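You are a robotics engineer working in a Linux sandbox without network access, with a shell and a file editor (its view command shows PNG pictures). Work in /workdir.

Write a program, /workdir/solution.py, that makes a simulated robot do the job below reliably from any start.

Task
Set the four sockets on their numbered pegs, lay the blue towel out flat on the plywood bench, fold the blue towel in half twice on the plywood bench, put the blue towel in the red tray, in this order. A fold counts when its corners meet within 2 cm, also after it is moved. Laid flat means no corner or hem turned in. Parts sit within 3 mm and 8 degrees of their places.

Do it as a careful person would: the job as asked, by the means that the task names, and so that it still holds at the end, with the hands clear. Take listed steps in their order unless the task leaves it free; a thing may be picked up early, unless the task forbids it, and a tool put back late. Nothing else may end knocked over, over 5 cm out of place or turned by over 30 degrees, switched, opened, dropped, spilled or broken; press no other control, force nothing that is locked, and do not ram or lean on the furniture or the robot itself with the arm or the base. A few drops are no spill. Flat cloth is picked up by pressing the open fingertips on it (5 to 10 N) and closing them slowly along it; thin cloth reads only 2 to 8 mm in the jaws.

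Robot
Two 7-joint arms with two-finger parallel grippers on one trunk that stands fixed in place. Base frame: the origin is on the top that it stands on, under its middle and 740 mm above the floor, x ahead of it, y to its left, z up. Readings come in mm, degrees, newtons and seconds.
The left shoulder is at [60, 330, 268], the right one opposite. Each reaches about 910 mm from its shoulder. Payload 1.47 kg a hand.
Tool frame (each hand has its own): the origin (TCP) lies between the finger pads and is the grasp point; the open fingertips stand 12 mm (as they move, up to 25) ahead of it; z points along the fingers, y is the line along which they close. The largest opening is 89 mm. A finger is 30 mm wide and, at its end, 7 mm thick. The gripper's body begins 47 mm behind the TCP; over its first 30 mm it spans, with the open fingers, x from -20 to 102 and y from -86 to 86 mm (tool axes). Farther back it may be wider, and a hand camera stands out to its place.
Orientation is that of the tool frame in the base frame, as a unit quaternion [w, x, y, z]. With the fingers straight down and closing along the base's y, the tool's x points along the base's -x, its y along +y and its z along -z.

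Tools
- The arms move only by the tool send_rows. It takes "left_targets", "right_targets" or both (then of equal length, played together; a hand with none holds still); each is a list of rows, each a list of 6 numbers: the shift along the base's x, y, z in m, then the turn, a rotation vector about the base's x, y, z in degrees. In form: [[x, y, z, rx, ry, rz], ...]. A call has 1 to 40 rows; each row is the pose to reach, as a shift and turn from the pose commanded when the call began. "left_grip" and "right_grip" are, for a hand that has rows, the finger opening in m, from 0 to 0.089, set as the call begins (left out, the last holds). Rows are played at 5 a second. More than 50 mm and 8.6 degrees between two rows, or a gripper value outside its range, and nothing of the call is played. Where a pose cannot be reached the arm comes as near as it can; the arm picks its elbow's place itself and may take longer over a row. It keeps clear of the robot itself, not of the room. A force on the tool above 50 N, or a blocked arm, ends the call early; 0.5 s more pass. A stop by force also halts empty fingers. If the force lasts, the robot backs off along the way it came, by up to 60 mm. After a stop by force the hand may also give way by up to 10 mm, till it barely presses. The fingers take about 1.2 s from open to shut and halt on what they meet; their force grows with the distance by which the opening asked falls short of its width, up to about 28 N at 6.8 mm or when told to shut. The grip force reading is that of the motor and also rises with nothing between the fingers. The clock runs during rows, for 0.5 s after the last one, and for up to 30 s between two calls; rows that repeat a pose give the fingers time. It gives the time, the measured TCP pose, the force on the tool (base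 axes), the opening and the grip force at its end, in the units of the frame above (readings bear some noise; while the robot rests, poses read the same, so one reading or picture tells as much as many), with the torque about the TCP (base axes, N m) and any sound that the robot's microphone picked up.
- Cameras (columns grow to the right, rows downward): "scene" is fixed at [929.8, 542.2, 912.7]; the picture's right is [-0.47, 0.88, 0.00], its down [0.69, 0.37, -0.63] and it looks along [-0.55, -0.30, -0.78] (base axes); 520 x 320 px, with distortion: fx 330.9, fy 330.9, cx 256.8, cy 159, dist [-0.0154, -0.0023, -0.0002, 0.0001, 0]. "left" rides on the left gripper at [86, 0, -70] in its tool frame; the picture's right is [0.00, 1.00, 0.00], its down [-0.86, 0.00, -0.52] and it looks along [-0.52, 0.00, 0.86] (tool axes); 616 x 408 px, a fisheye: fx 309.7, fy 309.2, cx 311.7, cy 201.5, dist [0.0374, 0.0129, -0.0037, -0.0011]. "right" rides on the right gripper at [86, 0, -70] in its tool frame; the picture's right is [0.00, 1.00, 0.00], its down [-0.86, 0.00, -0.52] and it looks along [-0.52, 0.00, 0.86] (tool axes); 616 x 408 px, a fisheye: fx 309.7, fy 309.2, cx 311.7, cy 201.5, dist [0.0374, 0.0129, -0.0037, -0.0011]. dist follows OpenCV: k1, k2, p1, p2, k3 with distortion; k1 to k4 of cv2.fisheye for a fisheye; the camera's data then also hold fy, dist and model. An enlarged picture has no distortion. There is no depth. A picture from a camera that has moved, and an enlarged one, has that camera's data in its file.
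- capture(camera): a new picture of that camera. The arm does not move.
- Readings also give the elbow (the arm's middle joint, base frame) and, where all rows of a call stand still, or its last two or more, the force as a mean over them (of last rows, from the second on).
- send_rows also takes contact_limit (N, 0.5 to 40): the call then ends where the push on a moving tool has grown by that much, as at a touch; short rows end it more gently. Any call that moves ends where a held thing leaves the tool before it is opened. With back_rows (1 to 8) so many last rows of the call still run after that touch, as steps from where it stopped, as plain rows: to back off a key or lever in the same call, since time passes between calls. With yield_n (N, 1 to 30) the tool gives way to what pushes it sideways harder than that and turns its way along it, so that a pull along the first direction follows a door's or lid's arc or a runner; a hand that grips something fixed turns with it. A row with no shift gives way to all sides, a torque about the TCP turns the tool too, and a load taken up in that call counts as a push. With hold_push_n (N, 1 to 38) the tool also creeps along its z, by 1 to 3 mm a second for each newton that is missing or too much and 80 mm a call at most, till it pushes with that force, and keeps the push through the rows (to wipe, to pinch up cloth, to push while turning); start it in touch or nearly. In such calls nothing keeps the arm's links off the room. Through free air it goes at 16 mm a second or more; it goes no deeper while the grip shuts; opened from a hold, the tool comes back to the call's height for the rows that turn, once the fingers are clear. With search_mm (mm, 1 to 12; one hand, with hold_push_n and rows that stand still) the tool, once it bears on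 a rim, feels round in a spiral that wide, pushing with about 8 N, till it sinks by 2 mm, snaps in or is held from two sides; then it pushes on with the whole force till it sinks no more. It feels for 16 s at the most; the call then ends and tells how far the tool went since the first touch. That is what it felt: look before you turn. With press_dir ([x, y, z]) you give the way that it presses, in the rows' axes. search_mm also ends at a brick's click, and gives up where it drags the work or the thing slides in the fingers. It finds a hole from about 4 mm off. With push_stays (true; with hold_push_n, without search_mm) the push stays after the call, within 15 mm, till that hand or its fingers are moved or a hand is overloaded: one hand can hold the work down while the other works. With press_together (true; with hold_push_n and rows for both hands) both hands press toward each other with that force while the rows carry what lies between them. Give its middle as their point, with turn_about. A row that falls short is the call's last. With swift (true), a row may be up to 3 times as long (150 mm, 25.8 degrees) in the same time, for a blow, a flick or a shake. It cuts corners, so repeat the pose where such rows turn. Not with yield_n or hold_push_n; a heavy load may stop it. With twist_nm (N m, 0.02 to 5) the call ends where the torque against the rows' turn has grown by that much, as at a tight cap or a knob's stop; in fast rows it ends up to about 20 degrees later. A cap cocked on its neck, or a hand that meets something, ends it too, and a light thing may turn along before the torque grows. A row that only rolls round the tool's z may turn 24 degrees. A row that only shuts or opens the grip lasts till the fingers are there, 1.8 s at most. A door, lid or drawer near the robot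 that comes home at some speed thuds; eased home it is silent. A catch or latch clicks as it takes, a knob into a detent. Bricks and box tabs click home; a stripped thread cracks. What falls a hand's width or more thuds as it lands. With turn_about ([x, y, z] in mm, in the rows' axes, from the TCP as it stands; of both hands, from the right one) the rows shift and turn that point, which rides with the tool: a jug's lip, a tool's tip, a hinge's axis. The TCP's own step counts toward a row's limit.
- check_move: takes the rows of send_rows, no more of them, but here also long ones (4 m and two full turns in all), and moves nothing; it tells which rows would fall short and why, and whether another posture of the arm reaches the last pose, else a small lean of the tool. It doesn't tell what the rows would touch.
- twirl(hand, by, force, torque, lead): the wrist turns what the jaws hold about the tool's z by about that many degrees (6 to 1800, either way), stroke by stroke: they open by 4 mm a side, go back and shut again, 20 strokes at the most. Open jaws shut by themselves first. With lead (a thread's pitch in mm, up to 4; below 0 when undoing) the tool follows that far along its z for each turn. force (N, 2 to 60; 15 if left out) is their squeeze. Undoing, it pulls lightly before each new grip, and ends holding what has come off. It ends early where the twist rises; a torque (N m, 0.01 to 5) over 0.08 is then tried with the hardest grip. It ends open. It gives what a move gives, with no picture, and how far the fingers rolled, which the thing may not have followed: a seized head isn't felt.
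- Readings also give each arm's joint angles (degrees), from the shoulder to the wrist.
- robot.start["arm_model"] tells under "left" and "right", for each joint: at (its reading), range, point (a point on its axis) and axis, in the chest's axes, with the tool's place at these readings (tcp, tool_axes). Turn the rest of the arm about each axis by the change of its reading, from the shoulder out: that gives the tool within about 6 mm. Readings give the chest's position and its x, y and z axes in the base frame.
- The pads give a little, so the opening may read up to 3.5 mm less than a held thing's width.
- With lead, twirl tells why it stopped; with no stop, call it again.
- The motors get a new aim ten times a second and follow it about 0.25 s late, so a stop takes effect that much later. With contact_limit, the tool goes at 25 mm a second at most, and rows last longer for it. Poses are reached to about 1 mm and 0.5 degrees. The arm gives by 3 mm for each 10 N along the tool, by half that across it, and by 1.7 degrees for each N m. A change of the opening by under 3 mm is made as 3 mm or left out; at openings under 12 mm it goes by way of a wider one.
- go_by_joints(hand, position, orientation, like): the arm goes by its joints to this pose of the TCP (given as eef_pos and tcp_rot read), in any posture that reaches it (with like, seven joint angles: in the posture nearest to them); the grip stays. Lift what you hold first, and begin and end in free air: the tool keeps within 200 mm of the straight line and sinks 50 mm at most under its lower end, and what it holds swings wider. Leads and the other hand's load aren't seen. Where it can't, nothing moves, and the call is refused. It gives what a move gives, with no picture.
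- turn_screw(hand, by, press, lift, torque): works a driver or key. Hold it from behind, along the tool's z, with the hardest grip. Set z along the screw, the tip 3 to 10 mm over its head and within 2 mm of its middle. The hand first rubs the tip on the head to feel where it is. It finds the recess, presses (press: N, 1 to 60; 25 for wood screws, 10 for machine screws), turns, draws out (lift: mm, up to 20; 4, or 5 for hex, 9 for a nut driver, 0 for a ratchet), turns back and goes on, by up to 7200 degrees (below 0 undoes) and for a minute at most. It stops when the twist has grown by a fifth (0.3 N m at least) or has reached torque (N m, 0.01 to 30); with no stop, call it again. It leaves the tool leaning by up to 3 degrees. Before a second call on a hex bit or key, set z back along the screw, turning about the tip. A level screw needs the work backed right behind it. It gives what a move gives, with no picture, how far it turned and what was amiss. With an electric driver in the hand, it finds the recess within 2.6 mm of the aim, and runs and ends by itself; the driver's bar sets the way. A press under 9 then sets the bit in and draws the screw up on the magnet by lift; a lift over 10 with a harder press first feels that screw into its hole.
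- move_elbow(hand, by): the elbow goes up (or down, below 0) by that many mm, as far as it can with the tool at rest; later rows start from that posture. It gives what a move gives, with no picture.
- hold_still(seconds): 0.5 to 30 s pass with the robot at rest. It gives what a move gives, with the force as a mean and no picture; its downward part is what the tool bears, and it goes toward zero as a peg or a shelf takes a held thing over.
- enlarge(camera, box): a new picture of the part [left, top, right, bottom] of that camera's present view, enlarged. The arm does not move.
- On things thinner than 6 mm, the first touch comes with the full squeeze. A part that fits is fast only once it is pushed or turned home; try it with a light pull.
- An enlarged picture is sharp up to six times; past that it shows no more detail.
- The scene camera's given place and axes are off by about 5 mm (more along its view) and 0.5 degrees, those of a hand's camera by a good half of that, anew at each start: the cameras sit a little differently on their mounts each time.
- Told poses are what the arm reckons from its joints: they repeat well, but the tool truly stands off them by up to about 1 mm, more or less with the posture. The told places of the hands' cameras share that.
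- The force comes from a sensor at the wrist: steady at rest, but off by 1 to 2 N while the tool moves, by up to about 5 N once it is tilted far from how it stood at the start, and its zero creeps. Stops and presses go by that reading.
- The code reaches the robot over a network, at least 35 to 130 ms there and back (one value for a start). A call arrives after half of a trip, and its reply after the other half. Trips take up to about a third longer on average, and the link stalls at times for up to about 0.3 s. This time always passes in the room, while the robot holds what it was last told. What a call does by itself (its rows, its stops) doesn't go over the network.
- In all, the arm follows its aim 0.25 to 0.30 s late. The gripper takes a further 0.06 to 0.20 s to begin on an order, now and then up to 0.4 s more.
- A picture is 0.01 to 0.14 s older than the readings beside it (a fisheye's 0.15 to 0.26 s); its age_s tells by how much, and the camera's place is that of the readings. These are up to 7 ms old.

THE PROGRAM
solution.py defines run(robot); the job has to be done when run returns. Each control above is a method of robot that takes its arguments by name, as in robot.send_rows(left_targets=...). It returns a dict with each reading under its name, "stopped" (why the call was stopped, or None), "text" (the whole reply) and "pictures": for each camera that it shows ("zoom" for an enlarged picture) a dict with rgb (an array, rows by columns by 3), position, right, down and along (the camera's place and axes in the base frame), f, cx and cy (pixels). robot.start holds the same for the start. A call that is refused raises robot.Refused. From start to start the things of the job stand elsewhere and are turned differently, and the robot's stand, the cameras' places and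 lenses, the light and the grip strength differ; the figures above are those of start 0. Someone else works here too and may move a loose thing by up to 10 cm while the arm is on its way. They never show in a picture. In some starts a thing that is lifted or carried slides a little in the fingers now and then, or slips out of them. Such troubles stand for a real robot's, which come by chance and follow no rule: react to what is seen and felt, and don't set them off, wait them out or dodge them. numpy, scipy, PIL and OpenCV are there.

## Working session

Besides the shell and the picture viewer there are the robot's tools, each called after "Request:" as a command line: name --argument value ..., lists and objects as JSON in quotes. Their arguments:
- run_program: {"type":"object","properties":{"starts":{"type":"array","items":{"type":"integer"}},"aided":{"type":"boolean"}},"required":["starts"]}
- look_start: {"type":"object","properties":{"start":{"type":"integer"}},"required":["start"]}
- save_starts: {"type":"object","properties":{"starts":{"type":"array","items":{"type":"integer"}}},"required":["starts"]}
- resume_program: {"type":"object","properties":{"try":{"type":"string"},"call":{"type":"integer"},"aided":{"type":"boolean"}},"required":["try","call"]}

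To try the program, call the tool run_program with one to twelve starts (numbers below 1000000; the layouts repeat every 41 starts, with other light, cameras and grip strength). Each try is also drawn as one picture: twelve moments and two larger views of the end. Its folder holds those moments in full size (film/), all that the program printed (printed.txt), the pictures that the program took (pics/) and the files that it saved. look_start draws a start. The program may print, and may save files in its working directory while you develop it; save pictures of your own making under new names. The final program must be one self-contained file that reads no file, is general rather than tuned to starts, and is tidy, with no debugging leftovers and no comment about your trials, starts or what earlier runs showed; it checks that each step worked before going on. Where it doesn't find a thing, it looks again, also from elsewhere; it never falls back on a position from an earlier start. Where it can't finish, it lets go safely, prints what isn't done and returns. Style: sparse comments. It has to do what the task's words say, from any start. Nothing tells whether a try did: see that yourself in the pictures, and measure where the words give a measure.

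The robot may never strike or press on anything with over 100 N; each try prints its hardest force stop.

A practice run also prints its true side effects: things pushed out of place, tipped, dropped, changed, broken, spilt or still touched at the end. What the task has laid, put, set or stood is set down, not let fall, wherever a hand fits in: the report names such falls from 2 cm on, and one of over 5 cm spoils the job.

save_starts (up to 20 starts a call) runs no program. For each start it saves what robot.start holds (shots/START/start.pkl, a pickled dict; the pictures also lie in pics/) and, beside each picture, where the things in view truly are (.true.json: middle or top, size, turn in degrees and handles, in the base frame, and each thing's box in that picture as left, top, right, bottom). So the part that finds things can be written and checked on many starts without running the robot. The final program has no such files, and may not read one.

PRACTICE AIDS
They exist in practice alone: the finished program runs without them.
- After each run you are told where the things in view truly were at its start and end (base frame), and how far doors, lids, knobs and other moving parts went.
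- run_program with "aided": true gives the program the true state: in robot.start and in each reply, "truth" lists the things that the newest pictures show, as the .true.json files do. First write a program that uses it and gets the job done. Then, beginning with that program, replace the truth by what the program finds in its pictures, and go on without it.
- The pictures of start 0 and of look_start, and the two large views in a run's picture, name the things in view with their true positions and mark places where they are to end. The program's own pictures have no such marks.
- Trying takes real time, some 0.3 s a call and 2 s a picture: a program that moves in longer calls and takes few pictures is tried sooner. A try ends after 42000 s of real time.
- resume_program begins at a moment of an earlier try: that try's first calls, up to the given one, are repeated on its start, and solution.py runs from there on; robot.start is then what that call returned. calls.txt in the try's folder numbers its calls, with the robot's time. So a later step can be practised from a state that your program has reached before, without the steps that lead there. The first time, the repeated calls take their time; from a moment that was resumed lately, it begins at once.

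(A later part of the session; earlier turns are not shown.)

Request:
run_program --starts '[1,2,6,7,13,17]' --aided true

```text
start 1: the program ran to its end; ended at 119 s after 116 calls; force stops 0; side effects: none; picture: runs/017_start1/film.png
truly, at the start (base frame, mm): thirteen millimetre socket middle [214.0, 53.0, 19.0], turned 105.0 degrees; seventeen millimetre socket middle [307.0, 3.0, 19.0], turned -24.0 degrees; nineteen millimetre socket middle [269.0, -128.0, 19.0], turned 45.0 degrees; twenty-four millimetre socket middle [165.0, 97.0, 19.0], turned -89.0 degrees; blue towel middle [378.0, 228.0, 15.0], its own corners [[322.0, 214.0, 1.0], [474.0, 193.0, 1.0], [456.0, 256.0, 13.0], [237.0, 257.0, 1.0]], 25% lying open; plywood bench top [318.0, 247.0, 0.0], turned 45.0 degrees; red tray top [630.0, 457.0, 4.0], turned 27.0 degrees; red tray middle [630.0, 457.0, 15.0], turned 27.0 degrees
truly, at the end (base frame, mm): thirteen millimetre socket middle [188.0, -191.0, 31.0], turned 135.0 degrees; seventeen millimetre socket middle [151.0, -155.0, 31.0], turned -45.0 degrees; nineteen millimetre socket middle [115.0, -118.0, 31.0], turned 45.0 degrees; twenty-four millimetre socket middle [165.0, 97.0, 19.0], turned -89.0 degrees; blue towel middle [378.0, 228.0, 15.0], its own corners [[322.0, 214.0, 1.0], [474.0, 193.0, 1.0], [456.0, 256.0, 13.0], [237.0, 257.0, 1.0]], 25% lying open; plywood bench top [318.0, 247.0, 0.0], turned 45.0 degrees; red tray top [630.0, 457.0, 4.0], turned 27.0 degrees
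TROUBLE a move was cut short: left hand out of reach, approached as far as the arm can

start 2: the program ran to its end; ended at 28 s after 16 calls; force stops 0; side effects: none; picture: runs/017_start2/film.png
truly, at the start (base frame, mm): thirteen millimetre socket middle [350.0, 121.0, 19.0], turned 144.0 degrees; seventeen millimetre socket middle [129.0, 98.0, 19.0], turned 173.0 degrees; nineteen millimetre socket middle [217.0, -82.0, 19.0], turned 142.0 degrees; twenty-four millimetre socket middle [267.0, -21.0, 19.0], turned 171.0 degrees; blue towel middle [246.0, -216.0, 15.0], its own corners [[253.0, -162.0, 1.0], [166.0, -295.0, 1.0], [230.0, -305.0, 19.0], [325.0, -88.0, 1.0]], 26% lying open; plywood bench top [300.0, -250.0, 0.0], turned -90.0 degrees; red tray top [208.0, -663.0, 4.0], turned -92.0 degrees; red tray middle [208.0, -663.0, 15.0], turned -92.0 degrees
truly, at the end (base frame, mm): thirteen millimetre socket middle [350.0, 121.0, 19.0], turned 144.0 degrees; seventeen millimetre socket middle [129.0, 98.0, 19.0], turned 173.0 degrees; nineteen millimetre socket middle [217.0, -82.0, 19.0], turned 142.0 degrees; twenty-four millimetre socket middle [267.0, -21.0, 19.0], turned 171.0 degrees; blue towel middle [246.0, -216.0, 15.0], its own corners [[253.0, -162.0, 1.0], [166.0, -295.0, 1.0], [230.0, -305.0, 19.0], [325.0, -88.0, 1.0]], 26% lying open; plywood bench top [300.0, -250.0, 0.0], turned -90.0 degrees; red tray top [208.0, -663.0, 4.0], turned -92.0 degrees
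TROUBLE a move was cut short: right hand out of reach, approached as far as the arm can

start 6: the program ran to its end; ended at 162 s after 126 calls; force stops 0; side effects: none; picture: runs/017_start6/film.png
truly, at the start (base frame, mm): thirteen millimetre socket middle [365.0, -336.0, 19.0], turned 96.0 degrees; seventeen millimetre socket middle [238.0, -214.0, 19.0], turned -151.0 degrees; nineteen millimetre socket middle [218.0, -300.0, 19.0], turned 18.0 degrees; twenty-four millimetre socket middle [442.0, -166.0, 19.0], turned -63.0 degrees; blue towel middle [300.0, 21.0, 16.0], its own corners [[304.0, -41.0, 1.0], [362.0, 112.0, 1.0], [295.0, 125.0, 24.0], [248.0, -133.0, 1.0]], 25% lying open; plywood bench top [150.0, 0.0, 0.0], turned 90.0 degrees; red tray top [308.0, 428.0, 4.0], turned 98.0 degrees
truly, at the end (base frame, mm): thirteen millimetre socket middle [369.0, -402.0, 31.0], turned 90.0 degrees; seventeen millimetre socket middle [316.0, -401.0, 31.0], turned -180.0 degrees; nineteen millimetre socket middle [265.0, -402.0, 31.0], turned 0.0 degrees; twenty-four millimetre socket middle [213.0, -402.0, 31.0], turned -91.0 degrees; blue towel middle [300.0, 21.0, 16.0], its own corners [[304.0, -41.0, 1.0], [362.0, 112.0, 1.0], [295.0, 125.0, 24.0], [248.0, -133.0, 1.0]], 25% lying open; plywood bench top [150.0, 0.0, 0.0], turned 90.0 degrees; red tray top [308.0, 428.0, 4.0], turned 98.0 degrees; red tray middle [308.0, 428.0, 15.0], turned 98.0 degrees

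start 7: the program ran to its end; ended at 47 s after 36 calls; force stops 0; side effects: none; picture: runs/017_start7/film.png
truly, at the start (base frame, mm): thirteen millimetre socket middle [75.0, 16.0, 19.0], turned 43.0 degrees; seventeen millimetre socket middle [285.0, -185.0, 19.0], turned -86.0 degrees; nineteen millimetre socket middle [129.0, 147.0, 19.0], turned 145.0 degrees; twenty-four millimetre socket middle [236.0, -88.0, 19.0], turned -150.0 degrees; blue towel middle [381.0, 144.0, 16.0], its own corners [[342.0, 88.0, 1.0], [489.0, 168.0, 1.0], [450.0, 202.0, 24.0], [233.0, 94.0, 1.0]], 26% lying open; plywood bench top [318.0, 247.0, 0.0], turned 45.0 degrees; red tray top [602.0, 400.0, 4.0], turned 60.0 degrees; red tray middle [602.0, 400.0, 15.0], turned 60.0 degrees
truly, at the end (base frame, mm): thirteen millimetre socket middle [75.0, 15.0, 19.0], turned 43.0 degrees; seventeen millimetre socket middle [285.0, -185.0, 19.0], turned -86.0 degrees; nineteen millimetre socket middle [129.0, 147.0, 19.0], turned 145.0 degrees; twenty-four millimetre socket middle [236.0, -88.0, 19.0], turned -150.0 degrees; blue towel middle [381.0, 144.0, 16.0], its own corners [[342.0, 88.0, 1.0], [489.0, 168.0, 1.0], [450.0, 202.0, 24.0], [233.0, 94.0, 1.0]], 26% lying open; plywood bench top [318.0, 247.0, 0.0], turned 45.0 degrees; red tray top [602.0, 400.0, 4.0], turned 60.0 degrees
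TROUBLE a move was cut short: right hand out of reach, approached as far as the arm can

start 13: the program ran to its end; ended at 130 s after 109 calls; force stops 0; side effects: none; picture: runs/017_start13/film.png
truly, at the start (base frame, mm): thirteen millimetre socket middle [444.0, -233.0, 19.0], turned 101.0 degrees; seventeen millimetre socket middle [431.0, -165.0, 19.0], turned -53.0 degrees; nineteen millimetre socket middle [367.0, -175.0, 19.0], turned -102.0 degrees; twenty-four millimetre socket middle [262.0, -132.0, 19.0], turned -151.0 degrees; blue towel middle [294.0, 134.0, 15.0], its own corners [[261.0, 77.0, 2.0], [385.0, 172.0, 1.0], [333.0, 204.0, 15.0], [176.0, 36.0, 1.0]], 25% lying open; plywood bench top [150.0, 100.0, 0.0], turned 90.0 degrees; red tray top [254.0, 539.0, 4.0], turned 78.0 degrees; red tray middle [254.0, 539.0, 15.0], turned 78.0 degrees
truly, at the end (base frame, mm): thirteen millimetre socket middle [369.0, -302.0, 31.0], turned 90.0 degrees; seventeen millimetre socket middle [316.0, -302.0, 31.0], turned -90.0 degrees; nineteen millimetre socket middle [264.0, -302.0, 31.0], turned -89.0 degrees; twenty-four millimetre socket middle [212.0, -302.0, 31.0], turned 180.0 degrees; blue towel middle [294.0, 134.0, 15.0], its own corners [[261.0, 77.0, 2.0], [385.0, 172.0, 1.0], [333.0, 204.0, 15.0], [176.0, 36.0, 1.0]], 25% lying open; plywood bench top [150.0, 100.0, 0.0], turned 90.0 degrees; red tray top [254.0, 539.0, 4.0], turned 78.0 degrees

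start 17: the program ran to its end; ended at 301 s after 705 calls; force stops 0; side effects: none; picture: runs/017_start17/film.png
truly, at the start (base frame, mm): thirteen millimetre socket middle [343.0, -196.0, 19.0], turned -128.0 degrees; seventeen millimetre socket middle [368.0, -134.0, 19.0], turned 174.0 degrees; nineteen millimetre socket middle [84.0, -220.0, 19.0], turned 65.0 degrees; twenty-four millimetre socket middle [267.0, -134.0, 19.0], turned -107.0 degrees; blue towel middle [312.0, 106.0, 16.0], its own corners [[297.0, 49.0, 1.0], [398.0, 173.0, 1.0], [345.0, 195.0, 23.0], [218.0, 18.0, 1.0]], 24% lying open; plywood bench top [150.0, 100.0, 0.0], turned 90.0 degrees; red tray top [301.0, 484.0, 4.0], turned 102.0 degrees
truly, at the end (base frame, mm): thirteen millimetre socket middle [369.0, -301.0, 31.0], turned -179.0 degrees; seventeen millimetre socket middle [316.0, -302.0, 31.0], turned 180.0 degrees; nineteen millimetre socket middle [84.0, -220.0, 19.0], turned 65.0 degrees; twenty-four millimetre socket middle [213.0, -302.0, 31.0], turned -90.0 degrees; blue towel middle [312.0, 106.0, 16.0], its own corners [[297.0, 49.0, 1.0], [398.0, 173.0, 1.0], [345.0, 195.0, 23.0], [218.0, 18.0, 1.0]], 24% lying open; plywood bench top [150.0, 100.0, 0.0], turned 90.0 degrees; red tray top [301.0, 484.0, 4.0], turned 102.0 degrees
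TROUBLE a move was cut short: stopped in row 12 (left hand): the arm was blocked (arm near the other arm); the commanded pose is now the measured one
```

```bash
cd /workdir; cut -c1-230 runs/017_start1/log.txt; echo; cut -c1-230 runs/017_start2/log.txt; echo; cut -c1-230 runs/017_start7/log.txt
```

```text
    {'left': 89.0, 'right': 89.0}  l t 4.6 [381.5 479.6 360.7] [21.  6.  4.] F [0.1 0.  0. ] w 88.7 0.1 q [-25 -29   1 124  -1  78  -3] ez 549.0
    {'left': 89.0, 'right': 89.0}  r t 4.6 [ 384.2 -294.2  360.5] [127.   6.  -4.] F [0.2 0.3 0.3] w 88.7 0.1 q [  17  -34   -5  127   -8   82 -114] ez 541.0
    {'left': 89.0, 'right': 89.0}  l t 12.2 [480.  220.3 360. ] [ 0. 12. -3.] F [-0.1  0.2  0. ] w 88.7 0.0 q [-10 -20  21 117   8  70   8] ez 560.0
    {'left': 89.0, 'right': 89.0}  r t 12.2 [ 479.9 -219.5  360.6] [ 0. 12.  3.] F [ 0.2  0.5 -0.3] w 88.7 0.1 q [ -8 -19  19 117   8  70   9] ez 561.0
    {'left': 89.0, 'right': 89.0}  l t 16.2 [329.5 260.3 400.2] [90. 12. -3.] F [ 0.1  0.5 -0.2] w 88.7 0.1 q [-27 -53  21 129  22  91  80] ez 484.1
    {'left': 89.0, 'right': 89.0}  r t 16.2 [ 329.1 -259.9  399.8] [-90.  12.   3.] F [ 0.   0.6 -0.3] w 88.7 0.1 q [-26 -52  20 129  21  90  80] ez 485.8
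   impossible {'left': '[ 134.8 -137.2  190.   -80.9    0.    -0. ]'}
   impossible {'left': '[ 134.8 -137.2  190.   -50.9    0.    -0. ]'}
   impossible {'left': '[ 134.8 -137.2  190.  -110.9   -0.    -0. ]'}
   impossible {'left': '[ 134.8 -137.2  190.   -20.9    0.    -0. ]'}
   impossible {'left': '[ 134.8 -137.2  190.   -80.9   -1.9   11.8]'}
    {'right': 89.0}  r t 30.2 [ 134.3 -137.4  189.9] [ 69.  -4. -11.] F [ 0.4 -0.3  0. ] w 88.7 0.0 q [ 35 -50  30 156  19  82 -21] ez 493.0
[30.2 #6 cpu0.1] look_from ([ 134.8 -137.2], 190) -> right
[31.3 #7 cpu0.0] refined  -> (Rail([ 132.8 -136.1] 134.8 -0.2), 8)
    {'right': 89.0}  r t 34.3 [217.1  54.4 115.3] [68.  0.  0.] F [-0.3  0.2  0.2] w 88.7 0.0 q [ 25  -1  43 138   1  43  -1] ez 560.8
[34.3 #7 cpu0.0] look_from ([217.6  54.5], 115, [ 187.7 -191.4]) -> right
[35.3 #8 cpu0.1] find (0, [217.6  54.5]) -> S0([214.   53.1   0.1] tilt 0.3 yaw 105.3)
[35.3 #8 cpu0.2] locate (0) -> S0([214.   53.1   0.1] tilt 0.3 yaw 105.3)
[41.7 #8 cpu0.1] choose (S0([214.   53.1   0.1] tilt 0.3 yaw 105.3), generator) -> (left, [214.   53.1  36.1 -29.7   0.   -0. ], 22.86, 14, [ 187.7 -191.4   48.   -90.2   -0.    -0. ])
    {'left': 36.861999999999995}  l t 47.2 [213.8  53.8  66. ] [-30.   0.   0.] F [-0.1  0.   0. ] w 36.9 0.1 q [  4 -20  62 158  32  36   8] ez 551.0
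     {'contact_limit': 8} l t 49.0 [214.1  53.8  35.8] [-30.   0.  -0.] F [0.1 0.3 0. ] w 36.9 0.1 q [ -5 -11  71 160  24  26  14] ez 559.1
    {'left': 0}  l t 50.4 [214.   53.6  35.8] [-30.   0.  -0.] F [0.1 0.2 0. ] w 0.0 22.7 q [ -5 -11  71 160  24  26  14] ez 559.1
    {'left': 30.862}  l t 51.8 [214.   53.6  35.8] [-30.   0.  -0.] F [ 0.1  0.2 -0.1] w 30.8 0.0 q [ -5 -11  71 160  24  26  14] ez 559.1
    {'left': 89.0}  l t 55.1 [213.7  53.2 115.1] [-61.   0.  -0.] F [ 0.2  0.2 -0.1] w 88.7 0.0 q [ 17 -27  46 156  26  47 -20] ez 546.0
[55.1 #8 cpu0.0] look_from ([214.1  53.2], 115, [ 187.7 -191.4]) -> left
[56.1 #9 cpu0.0] find (0, [214.1  53.2]) -> None
    {'left': 89.0}  l t 58.1 [213.7  53.7 280.4] [-61.   0.   0.] F [ 0.   0.2 -0.1] w 88.7 0.0 q [ 18 -40  33 137  21  79 -21] ez 522.0
[58.1 #9 cpu0.0] look_from ([214.1  53.2], 280) -> left
    {'left': 89.0}  l t 60.9 [146.    3.2 114.7] [-45.   0.  -0.] F [-0.3  0.3 -0.1] w 88.7 0.0 q [ 13 -30  63 151  36  50   2] ez 532.8
[60.9 #10 cpu0.0] look_from ([146.5   3. ], 115, [ 187.7 -191.4]) -> left
[62.0 #11 cpu0.1] find (0, [146.5   3. ]) -> S0([141.9   4.2   0. ] tilt 0.3 yaw -76.1)
[62.0 #11 cpu0.4] locate (0) -> S0([141.9   4.2   0. ] tilt 0.3 yaw -76.1)
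[62.0 #11 cpu0.1] choose (S0([141.9   4.2   0. ] tilt 0.3 yaw -76.1), generator) -> (left, [141.9   4.2  36.  -91.1  -0.   -0. ], 22.86, 14, [ 187.7 -191.4   48.   -60.2    0.    -0. ])
    {'left': 36.861999999999995}  l t 64.6 [142.1   4.3  66.4] [-91.   0.   0.] F [0.  0.5 0.5] w 37.2 0.1 q [ 16 -14  63 155  24  34 -33] ez 558.0
     {'contact_limit': 8} l t 66.4 [141.7   4.1  36.2] [-91.  -0.  -0.] F [0.  0.1 0. ] w 37.2 0.1 q [  4  -4  73 156   8  25 -21] ez 560.9
    {'left': 0}  l t 67.8 [141.7   4.   36.3] [-91.  -0.  -0.] F [-0.2  0.4  0.4] w 22.8 27.5 q [  4  -4  73 156   8  25 -21] ez 560.9
[72.3 #12 cpu0.1] held (S0([ 187.7 -191.4   52. ] tilt 0.3 yaw -45.2), left, P) -> S0([ 187.3 -191.    51. ] tilt 0.6 yaw -45.0)
[72.3 #12 cpu0.0] refined  -> (Rail([ 132.7 -136.6] 134.9 -0.4), 3)
     {'contact_limit': 12} l t 75.2 [ 187.8 -192.    48.4] [-60.   0.  -1.] F [0.  4.5 8.4] w 22.8 28.1 q [ 37  36  43 111 -34  46  38] ez 484.1
    {'left': 30.862}  l t 76.6 [ 187.6 -191.8   48.3] [-60.   0.  -1.] F [-0.1  0.1  0. ] w 30.8 0.1 q [ 37  35  43 111 -34  46  39] ez 484.9
    {'left': 89.0}  l t 81.5 [308.9   4.5 114.6] [-52.   0.  -0.] F [-0.1  0.4 -0.2] w 88.7 0.1 q [  5  -2  48 139   2  42  -2] ez 562.2
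[81.5 #13 cpu0.0] look_from ([309.8   4.3], 115, [ 151. -155.]) -> left
[82.5 #14 cpu0.2] find (1, [309.8   4.3]) -> S1([307.    2.1   0.3] tilt 0.3 yaw -24.0)
[82.5 #14 cpu0.2] locate (1) -> S1([307.    2.1   0.3] tilt 0.3 yaw -24.0)
[82.5 #14 cpu0.1] choose (S1([307.    2.1   0.3] tilt 0.3 yaw -24.0), generator) -> (left, [307.    2.1  36.3 -54.    0.   -0. ], 24.85, 14, [ 151.  -155.    48.   -75.1    0.    -0. ])
    {'left': 38.85}  l t 84.2 [307.3   1.5  66.7] [-54.   0.   0.] F [0.2 0.1 0.1] w 39.1 0.0 q [  6   8  46 140 -10  34   6] ez 552.9
     {'contact_limit': 8} l t 86.0 [307.1   2.1  36.3] [-54.   0.  -0.] F [0.  0.3 0. ] w 39.1 0.0 q [  7  14  44 141 -20  30  14] ez 541.9
    {'left': 0}  l t 87.4 [307.1   2.1  36.3] [-54.   0.  -0.] F [-0.1  0.3  0. ] w 24.9 28.3 q [  7  14  44 141 -20  30  14] ez 541.9
[91.3 #15 cpu0.1] held (S1([ 151. -155.   52.] tilt 0.3 yaw -45.1), left, P) -> S1([ 150.4 -154.9   51.3] tilt 0.7 yaw -45.9)
[91.3 #15 cpu0.0] refined  -> (Rail([ 132.6 -136.6] 134.9 -0.1), 4)
     {'contact_limit': 12} l t 94.5 [ 151.2 -155.3   48.3] [-74.  -0.  -1.] F [-0.2  2.7  7.2] w 24.9 28.1 q [ 34  29  47 122 -33  41  28] ez 506.1
    {'left': 32.9}  l t 96.4 [ 151.2 -155.3   48.2] [-74.  -0.  -1.] F [0.  0.4 0. ] w 33.2 0.0 q [ 34  29  47 122 -33  41  28] ez 506.1
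    {'left': 89.0}  l t 101.0 [ 271.2 -124.2  114.7] [-65.   0.  -0.] F [ 0.1  0.3 -0.2] w 88.7 0.0 q [ 17  22  51 118 -22  50  16] ez 528.1
[101.0 #16 cpu0.0] look_from ([ 271.9 -124.5], 115, [ 114.3 -118.2]) -> left
[102.0 #17 cpu0.2] find (2, [ 271.9 -124.5]) -> S2([ 268.6 -128.9   -0.5] tilt 0.1 yaw -44.8)
[102.0 #17 cpu0.2] locate (2) -> S2([ 268.6 -128.9   -0.5] tilt 0.1 yaw -44.8)
[102.0 #17 cpu0.1] choose (S2([ 268.6 -128.9   -0.5] tilt 0.1 yaw -44.8), generator) -> (left, [ 268.6 -128.9   35.5  -74.8    0.    -0. ], 27.83, 14, [ 114.3 -118.2   48.   -75.1    0.    -0. ])
    {'left': 41.832}  l t 103.9 [ 267.7 -129.4   65.2] [-75.   0.   0.] F [0.  0.2 0.2] w 41.6 0.1 q [ 21  29  47 119 -30  45  11] ez 508.1
     {'contact_limit': 8} l t 105.7 [ 268.1 -129.1   35.8] [-75.   0.  -0.] F [-0.2  0.4  0. ] w 41.6 0.0 q [ 24  32  44 119 -33  42  14] ez 496.1
    {'left': 0}  l t 107.1 [ 268.2 -128.9   35.9] [-75.   0.  -0.] F [ 0.   0.4 -0.1] w 27.6 27.9 q [ 24  32  44 119 -33  42  14] ez 496.1
[110.4 #18 cpu0.1] held (S2([ 114.3 -118.2   52. ] tilt 0.1 yaw -45.1), left, P) -> S2([ 114.1 -118.    51.2] tilt 0.5 yaw -44.8)
[110.4 #18 cpu0.0] refined  -> (Rail([ 132.7 -136.8] 134.9 -0.0), 3)
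     {'contact_limit': 12} l t 113.3 [ 114.7 -118.3   47.7] [-76.   0.  -1.] F [0.1 3.4 6.6] w 27.6 27.7 q [ 31  23  51 132 -30  37  29] ez 525.0
    {'left': 35.832}  l t 114.7 [ 114.7 -118.3   47.6] [-76.   0.  -1.] F [-0.2  0.2  0. ] w 35.5 0.1 q [ 31  23  51 132 -30  37  29] ez 525.0
   impossible {'left': '[170.   97.6 115.  -64.7   0.   -0. ]'}
   impossible {'left': '[170.   97.6 115.  -94.7  -0.   -0. ]'}
   impossible {'left': '[170.   97.6 115.  -34.7   0.   -0. ]'}
   impossible {'left': '[170.   97.6 115.  -64.7  -5.1  10.8]'}
   impossible {'left': '[170.   97.6 115.  -94.7   1.   12. ]'}
   impossible {'left': '[170.   97.6 115.  -34.7  -9.9   6.8]'}
   impossible {'left': '[ 170.    97.6  115.  -124.7   -0.    -0. ]'}
   impossible {'left': '[170.   97.6 115.   -4.7   0.   -0. ]'}
   impossible {'left': '[170.   97.6 115.  -64.7 -10.3  21.7]'}
   impossible {'left': '[170.   97.6 115.   -4.7 -12.    1. ]'}
   impossible {'left': '[170.   97.6 115.  -94.7   2.   23.9]'}
   impossible {'left': '[ 170.    97.6  115.  -124.7    6.8    9.9]'}
   impossible {'left': '[170.   97.6 115.  -34.7 -19.7  13.7]'}
   impossible {'left': '[ 170.    97.6  115.  -154.7   -0.    -0. ]'}
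   impossible {'left': '[170.   97.6 115.   25.3   0.    0. ]'}
   impossible {'left': '[170.   97.6 115.   -4.7 -23.9   2. ]'}
   impossible {'left': '[170.   97.6 115.   25.3 -10.8  -5.1]'}
   HALT left hand out of reach, approached as far as the arm can   l t 118.8 [ 114.8 -118.1  153. ] [-75.  -0.  -1.] F [ 0.   0.3 -0.1] w 35.5 0.0 q [ 17   4  67 128  -4  50  11] ez 558.9
TROUBLE a move was cut short: left hand out of reach, approached as far as the arm can
END 118.8

    {'left': 89.0, 'right': 89.0}  l t 4.7 [354.8 293.8 354.7] [-127.    6.    4.] F [ 0.  -0.1  0.3] w 88.8 0.1 q [  20  -40   -6  131   -9   84 -111] ez 526.9
    {'left': 89.0, 'right': 89.0}  r t 4.7 [ 363.  -514.   338.2] [-21.   6.  -4.] F [ 0.3 -0.3 -0.3] w 88.8 0.1 q [-36 -30   4 129   2  74 -12] ez 547.9
    {'left': 89.0, 'right': 89.0}  l t 12.5 [480.  219.3 360. ] [ 0. 12. -3.] F [-0.4  0.4  0. ] w 88.8 0.1 q [ -5 -19  16 117   6  69  10] ez 561.3
    {'left': 89.0, 'right': 89.0}  r t 12.5 [ 480.3 -219.4  359.9] [ 0. 12.  3.] F [-0.5 -0.1  0.1] w 88.8 0.0 q [-22 -22  30 117  13  70   4] ez 557.0
    {'left': 89.0, 'right': 89.0}  l t 16.6 [329.3 260.1 399.5] [90. 12. -3.] F [-0.4 -0.3  0. ] w 88.8 0.2 q [-23 -52  19 129  20  90  82] ez 488.9
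    {'left': 89.0, 'right': 89.0}  r t 16.6 [ 329.7 -260.1  399.5] [-90.  12.   3.] F [-0.2 -0.5 -0.3] w 88.8 0.0 q [-38 -56  25 128  28  94  73] ez 469.9
   HALT right hand out of reach, approached as far as the arm can {'right': 89.0}  r t 27.4 [195.4 154.1 189.2] [52.  2.  0.] F [ 0.2 -0.2  0. ] w 88.8 0.0 q [-34 -32  99 113  34  65  -1] ez 511.9
TROUBLE a move was cut short: right hand out of reach, approached as far as the arm can
END 27.4

    {'left': 89.0, 'right': 89.0}  l t 4.8 [351.3 442.3 364.2] [21.  6.  4.] F [ 0.2 -0.3  0. ] w 88.7 0.1 q [-13 -38  -4 129  -5  82   5] ez 532.0
    {'left': 89.0, 'right': 89.0}  r t 4.8 [ 385.1 -305.   340.1] [127.   6.  -4.] F [ 0.7 -0.3  0.2] w 88.7 0.1 q [  14  -34   -5  131   -8   79 -115] ez 539.0
    {'left': 89.0, 'right': 89.0}  l t 12.6 [480.1 219.  359.7] [ 0. 12. -3.] F [-0.1 -0.5  0.1] w 88.7 0.1 q [  5 -18   8 117   3  69  12] ez 563.1
    {'left': 89.0, 'right': 89.0}  r t 12.6 [ 480.4 -218.9  359.6] [ 0. 12.  3.] F [ 0.3 -0.2 -0.3] w 88.7 0.1 q [-12 -20  22 117   9  70   8] ez 560.0
    {'left': 89.0, 'right': 89.0}  l t 16.7 [329.6 260.6 399.6] [90. 12. -3.] F [ 0.2 -0.5 -0.2] w 88.7 0.0 q [-13 -49  14 129  14  87  88] ez 498.1
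    {'left': 89.0, 'right': 89.0}  r t 16.7 [ 329.8 -259.5  399.9] [-90.  12.   3.] F [0.  0.1 0.1] w 88.7 0.1 q [-30 -53  22 128  23  92  78] ez 482.1
   impossible {'left': '[ 133.3 -136.1  190.   -81.1    0.    -0. ]'}
   impossible {'left': '[ 133.3 -136.1  190.   -51.1    0.    -0. ]'}
   impossible {'left': '[ 133.3 -136.1  190.  -111.1   -0.    -0. ]'}
   impossible {'left': '[ 133.3 -136.1  190.   -21.1    0.    -0. ]'}
    {'right': 89.0}  r t 31.4 [ 132.6 -135.8  190.1] [ 69.  -4. -11.] F [ 0.2 -0.5  0.3] w 88.7 0.1 q [ 32 -50  32 156  20  82 -23] ez 489.9
[31.4 #6 cpu0.1] look_from ([ 133.3 -136.1], 190) -> right
[32.5 #7 cpu0.0] refined  -> (Rail([ 133.3 -136.7] 134.9 0.4), 8)
    {'right': 89.0}  r t 36.3 [ 78.3  17.6 114.7] [ 27. -21. -11.] F [ 0.3 -0.7  0.2] w 88.7 0.2 q [ 22  -2  54 138  22  62  36] ez 562.0
[36.3 #7 cpu0.0] look_from ([78.7 17.6], 115, [ 188.3 -191.9]) -> right
[37.4 #8 cpu0.1] find (0, [78.7 17.6]) -> S0([74.7 15.1 -0. ] tilt 0.4 yaw 43.2)
[37.4 #8 cpu0.2] locate (0) -> S0([74.7 15.1 -0. ] tilt 0.4 yaw 43.2)
[37.4 #8 cpu0.1] choose (S0([74.7 15.1 -0. ] tilt 0.4 yaw 43.2), generator) -> (right, [ 74.7  15.1  38.   13.2 -23.4  -5.5], 22.86, 14, [ 188.3 -191.9   50.    14.9  -23.2   -6.2])
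    {'right': 36.861999999999995}  r t 39.4 [73.9 15.4 68.1] [ 13. -23.  -5.] F [ 0.1 -0.6  0. ] w 36.5 0.1 q [ 22   3  54 145  26  48  44] ez 559.0
     {'contact_limit': 8} r t 41.2 [74.6 15.8 37.5] [ 13. -23.  -5.] F [ 0.  -0.2  0.3] w 36.5 0.0 q [ 24  11  52 146  20  40  47] ez 548.9
    {'right': 0}  r t 42.7 [74.6 15.7 37.5] [ 13. -23.  -5.] F [ 0.1 -0.4  0.3] w 22.8 25.7 q [ 24  11  52 146  20  40  47] ez 548.9
   HALT right hand out of reach, approached as far as the arm can   r t 43.5 [74.3 15.3 41.5] [ 13. -23.  -5.] F [ 0.2 -0.2 -0.5] w 22.8 24.8 q [ 24  10  53 146  21  41  46] ez 550.8
   HALT stopped in row 1 (right hand): the force on the tool changed by as much as was asked; the commanded pose now lies on the row's line, as far along as t  {'contact_limit': 3} r t 44.7 [74.2 15.2 37.5] [ 13. -23.  -6.] F [ 0.
    {'right': 30.862}  r t 46.3 [74.2 15.3 37.4] [ 13. -23.  -6.] F [ 0.  -0.4  0.3] w 30.8 0.1 q [ 24  11  52 146  20  40  47] ez 549.1
   HALT right hand out of reach, approached as far as the arm can   r t 47.1 [74.1 15.  42.7] [ 13. -23.  -6.] F [ 0.1 -0.4  0.2] w 30.8 0.0 q [ 24  10  53 146  21  41  46] ez 550.8
TROUBLE a move was cut short: right hand out of reach, approached as far as the arm can
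END 47.1
```

```bash
cd /workdir; grep -v impossible runs/017_start17/log.txt | cut -c1-200 | sed -n '22,40p'; grep impossible runs/017_start17/log.txt | head -40 | cut -c1-100; tail -3 runs/017_start17/log.txt | cut -c1-300
```

```text
    {'right': 89.0}  r t 40.2 [ 291.  -186.5  114.6] [32.  0.  0.] F [-0.3  0.3  0.3] w 88.8 0.1 q [ 33 -30  -1 165   0  45   1] ez 548.1
[40.2 #9 cpu0.0] look_from ([ 291.6 -186.6], 115, [ 367.9 -301.9]) -> right
[41.3 #10 cpu0.2] find (0, [ 291.6 -186.6]) -> S0([ 291.7 -186.5    0.1] tilt 0.2 yaw 47.4)
[41.3 #10 cpu0.5] locate (0) -> S0([ 291.7 -186.5    0.1] tilt 0.2 yaw 47.4)
[41.3 #10 cpu0.1] choose (S0([ 291.7 -186.5    0.1] tilt 0.2 yaw 47.4), generator) -> (right, [ 291.7 -186.5   36.1   32.4    0.     0. ], 22.86, 14, [ 367.9 -301.9   48.   -14.9    0.    -0. ])
    {'right': 36.861999999999995}  r t 43.2 [ 291.6 -186.6   65.5] [32.  0.  0.] F [0.1 0.1 0.1] w 36.7 0.0 q [ 33 -20  -1 168   0  32   0] ez 561.1
     {'contact_limit': 8} r t 45.1 [ 291.7 -186.7   36. ] [32.  0.  0.] F [0.1 0.  0.2] w 36.7 0.0 q [ 33 -13  -1 169   0  24   0] ez 565.1
    {'right': 0}  r t 46.6 [ 291.8 -186.7   36.1] [32.  0.  0.] F [ 0.1 -0.1  0.5] w 22.7 26.7 q [ 33 -13  -1 169   0  23   0] ez 565.1
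[50.0 #11 cpu0.1] held (S0([ 367.9 -301.9   52. ] tilt 0.2 yaw 0.1), right, P) -> S0([ 367.3 -302.3   51.3] tilt 0.8 yaw -1.6)
[50.0 #11 cpu0.0] refined  -> (Rail([ 289.6 -302.2] 180.2 -0.8), 3)
   HALT stopped in row 1 (right hand): the force on the tool changed by as much as was asked; the commanded pose now lies on the row's line, as far along as t  {'contact_limit': 12} r t 53.4 [ 368.5 -
    {'right': 30.862}  r t 54.7 [ 368.5 -300.9   48.1] [-13.   0.  -1.] F [0.2 0.2 0.1] w 30.8 0.1 q [ 12  -8  -6 162  -3  26  21] ez 566.0
    {'right': 89.0}  r t 59.9 [ 368.8 -130.9  114.4] [33.  0.  0.] F [0.  0.  0.3] w 88.8 0.0 q [ 29  -9   4 147   1  42  -1] ez 566.0
[59.9 #12 cpu0.0] look_from ([ 368.9 -130.8], 115, [ 315.6 -302.1]) -> right
[61.0 #13 cpu0.2] find (1, [ 368.9 -130.8]) -> S1([ 367.9 -133.9    0.2] tilt 0.2 yaw -6.3)
[61.0 #13 cpu0.2] locate (1) -> S1([ 367.9 -133.9    0.2] tilt 0.2 yaw -6.3)
[61.0 #13 cpu0.1] choose (S1([ 367.9 -133.9    0.2] tilt 0.2 yaw -6.3), generator) -> (right, [ 367.9 -133.9   36.2   23.7    0.     0. ], 24.85, 14, [ 315.6 -302.1   48.    30.2    0.     0. ])
    {'right': 38.85}  r t 63.1 [ 367.3 -134.    66. ] [24.  0.  0.] F [ 0.  -0.1  0.5] w 39.2 0.0 q [ 27  -2   5 150   0  32   9] ez 563.0
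     {'contact_limit': 8} r t 65.2 [ 367.4 -134.2   36.2] [24.  0.  0.] F [ 0.  -0.1  0.2] w 39.2 0.0 q [ 27   3   5 151  -1  26  10] ez 558.1
   impossible {'left': '[  92.3 -218.3  115.   -86.6    0.    -0. ]'}
   impossible {'left': '[  92.3 -218.3  115.   -56.6    0.    -0. ]'}
   impossible {'left': '[  92.3 -218.3  115.  -116.6   -0.    -0. ]'}
   impossible {'left': '[  92.3 -218.3  115.   -26.6    0.    -0. ]'}
   impossible {'left': '[  92.3 -218.3  115.   -86.6   -0.7   12. ]'}
   impossible {'left': '[  92.3 -218.3  115.   -56.6   -6.6   10. ]'}
   impossible {'left': '[  92.3 -218.3  115.  -146.6   -0.    -0. ]'}
   impossible {'left': '[  92.3 -218.3  115.  -116.6    5.4   10.7]'}
   impossible {'left': '[  92.3 -218.3  115.     3.4    0.     0. ]'}
   impossible {'left': '[  92.3 -218.3  115.   -26.6  -10.7    5.4]'}
   impossible {'left': '[  92.3 -218.3  115.   -56.6  -13.2   20. ]'}
   impossible {'left': '[  92.3 -218.3  115.   -86.6   -1.4   24. ]'}
   impossible {'left': '[  92.3 -218.3  115.  -146.6   10.     6.6]'}
   impossible {'left': '[  92.3 -218.3  115.  -116.6   10.7   21.5]'}
   impossible {'left': '[  92.3 -218.3  115.     3.4  -12.    -0.7]'}
   impossible {'left': '[  92.3 -218.3  115.   -26.6  -21.5   10.7]'}
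   impossible {'left': '[  92.3 -218.3  115.  -176.6   -0.    -0. ]'}
   impossible {'left': '[  92.3 -218.3  115.    33.4    0.     0. ]'}
   impossible {'left': '[  92.3 -218.3  115.  -146.6   20.    13.2]'}
   impossible {'left': '[  92.3 -218.3  115.     3.4  -24.    -1.4]'}
   impossible {'left': '[  92.3 -218.3  115.  -176.6   12.     0.7]'}
   impossible {'left': '[  92.3 -218.3  115.    33.4  -10.    -6.6]'}
   impossible {'left': '[  92.3 -218.3  115.  -206.6   -0.     0. ]'}
   impossible {'left': '[  92.3 -218.3  115.  -176.6   24.     1.4]'}
   impossible {'left': '[  92.3 -218.3  115.    33.4  -20.   -13.2]'}
   impossible {'left': '[  92.3 -218.3  280.   -86.6    0.    -0. ]'}
   impossible {'left': '[  92.3 -218.3  280.   -56.6    0.    -0. ]'}
   impossible {'left': '[  92.3 -218.3  280.  -116.6   -0.    -0. ]'}
   impossible {'left': '[  92.3 -218.3  280.   -26.6    0.    -0. ]'}
   impossible {'left': '[  92.3 -218.3  280.   -86.6   -0.7   12. ]'}
   impossible {'left': '[  92.3 -218.3  280.   -56.6   -6.6   10. ]'}
   impossible {'left': '[  92.3 -218.3  280.  -146.6   -0.    -0. ]'}
   impossible {'left': '[  92.3 -218.3  280.  -116.6    5.4   10.7]'}
   impossible {'left': '[  92.3 -218.3  280.     3.4    0.     0. ]'}
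   impossible {'left': '[  92.3 -218.3  280.   -26.6  -10.7    5.4]'}
   impossible {'left': '[  92.3 -218.3  280.   -56.6  -13.2   20. ]'}
   impossible {'left': '[  92.3 -218.3  280.   -86.6   -1.4   24. ]'}
   impossible {'left': '[  92.3 -218.3  280.  -146.6   10.     6.6]'}
   impossible {'left': '[  92.3 -218.3  280.  -116.6   10.7   21.5]'}
   impossible {'left': '[  92.3 -218.3  280.     3.4  -12.    -0.7]'}
   HALT stopped in row 12 (left hand): the arm was blocked (arm near the other arm); the commanded pose is now the measured one {'left': 89.0}  l t 301.4 [ 123.6 -220.4  279.8] [-113.   -0.   -0.] F [-2.  -0.3 -0.4] w 88.5 0.2 q [-70 -17 148  89  10  76 -36] ez 533.8
TROUBLE a move was cut short: stopped in row 12 (left hand): the arm was blocked (arm near the other arm); the commanded pose is now the measured one
END 301.4
```

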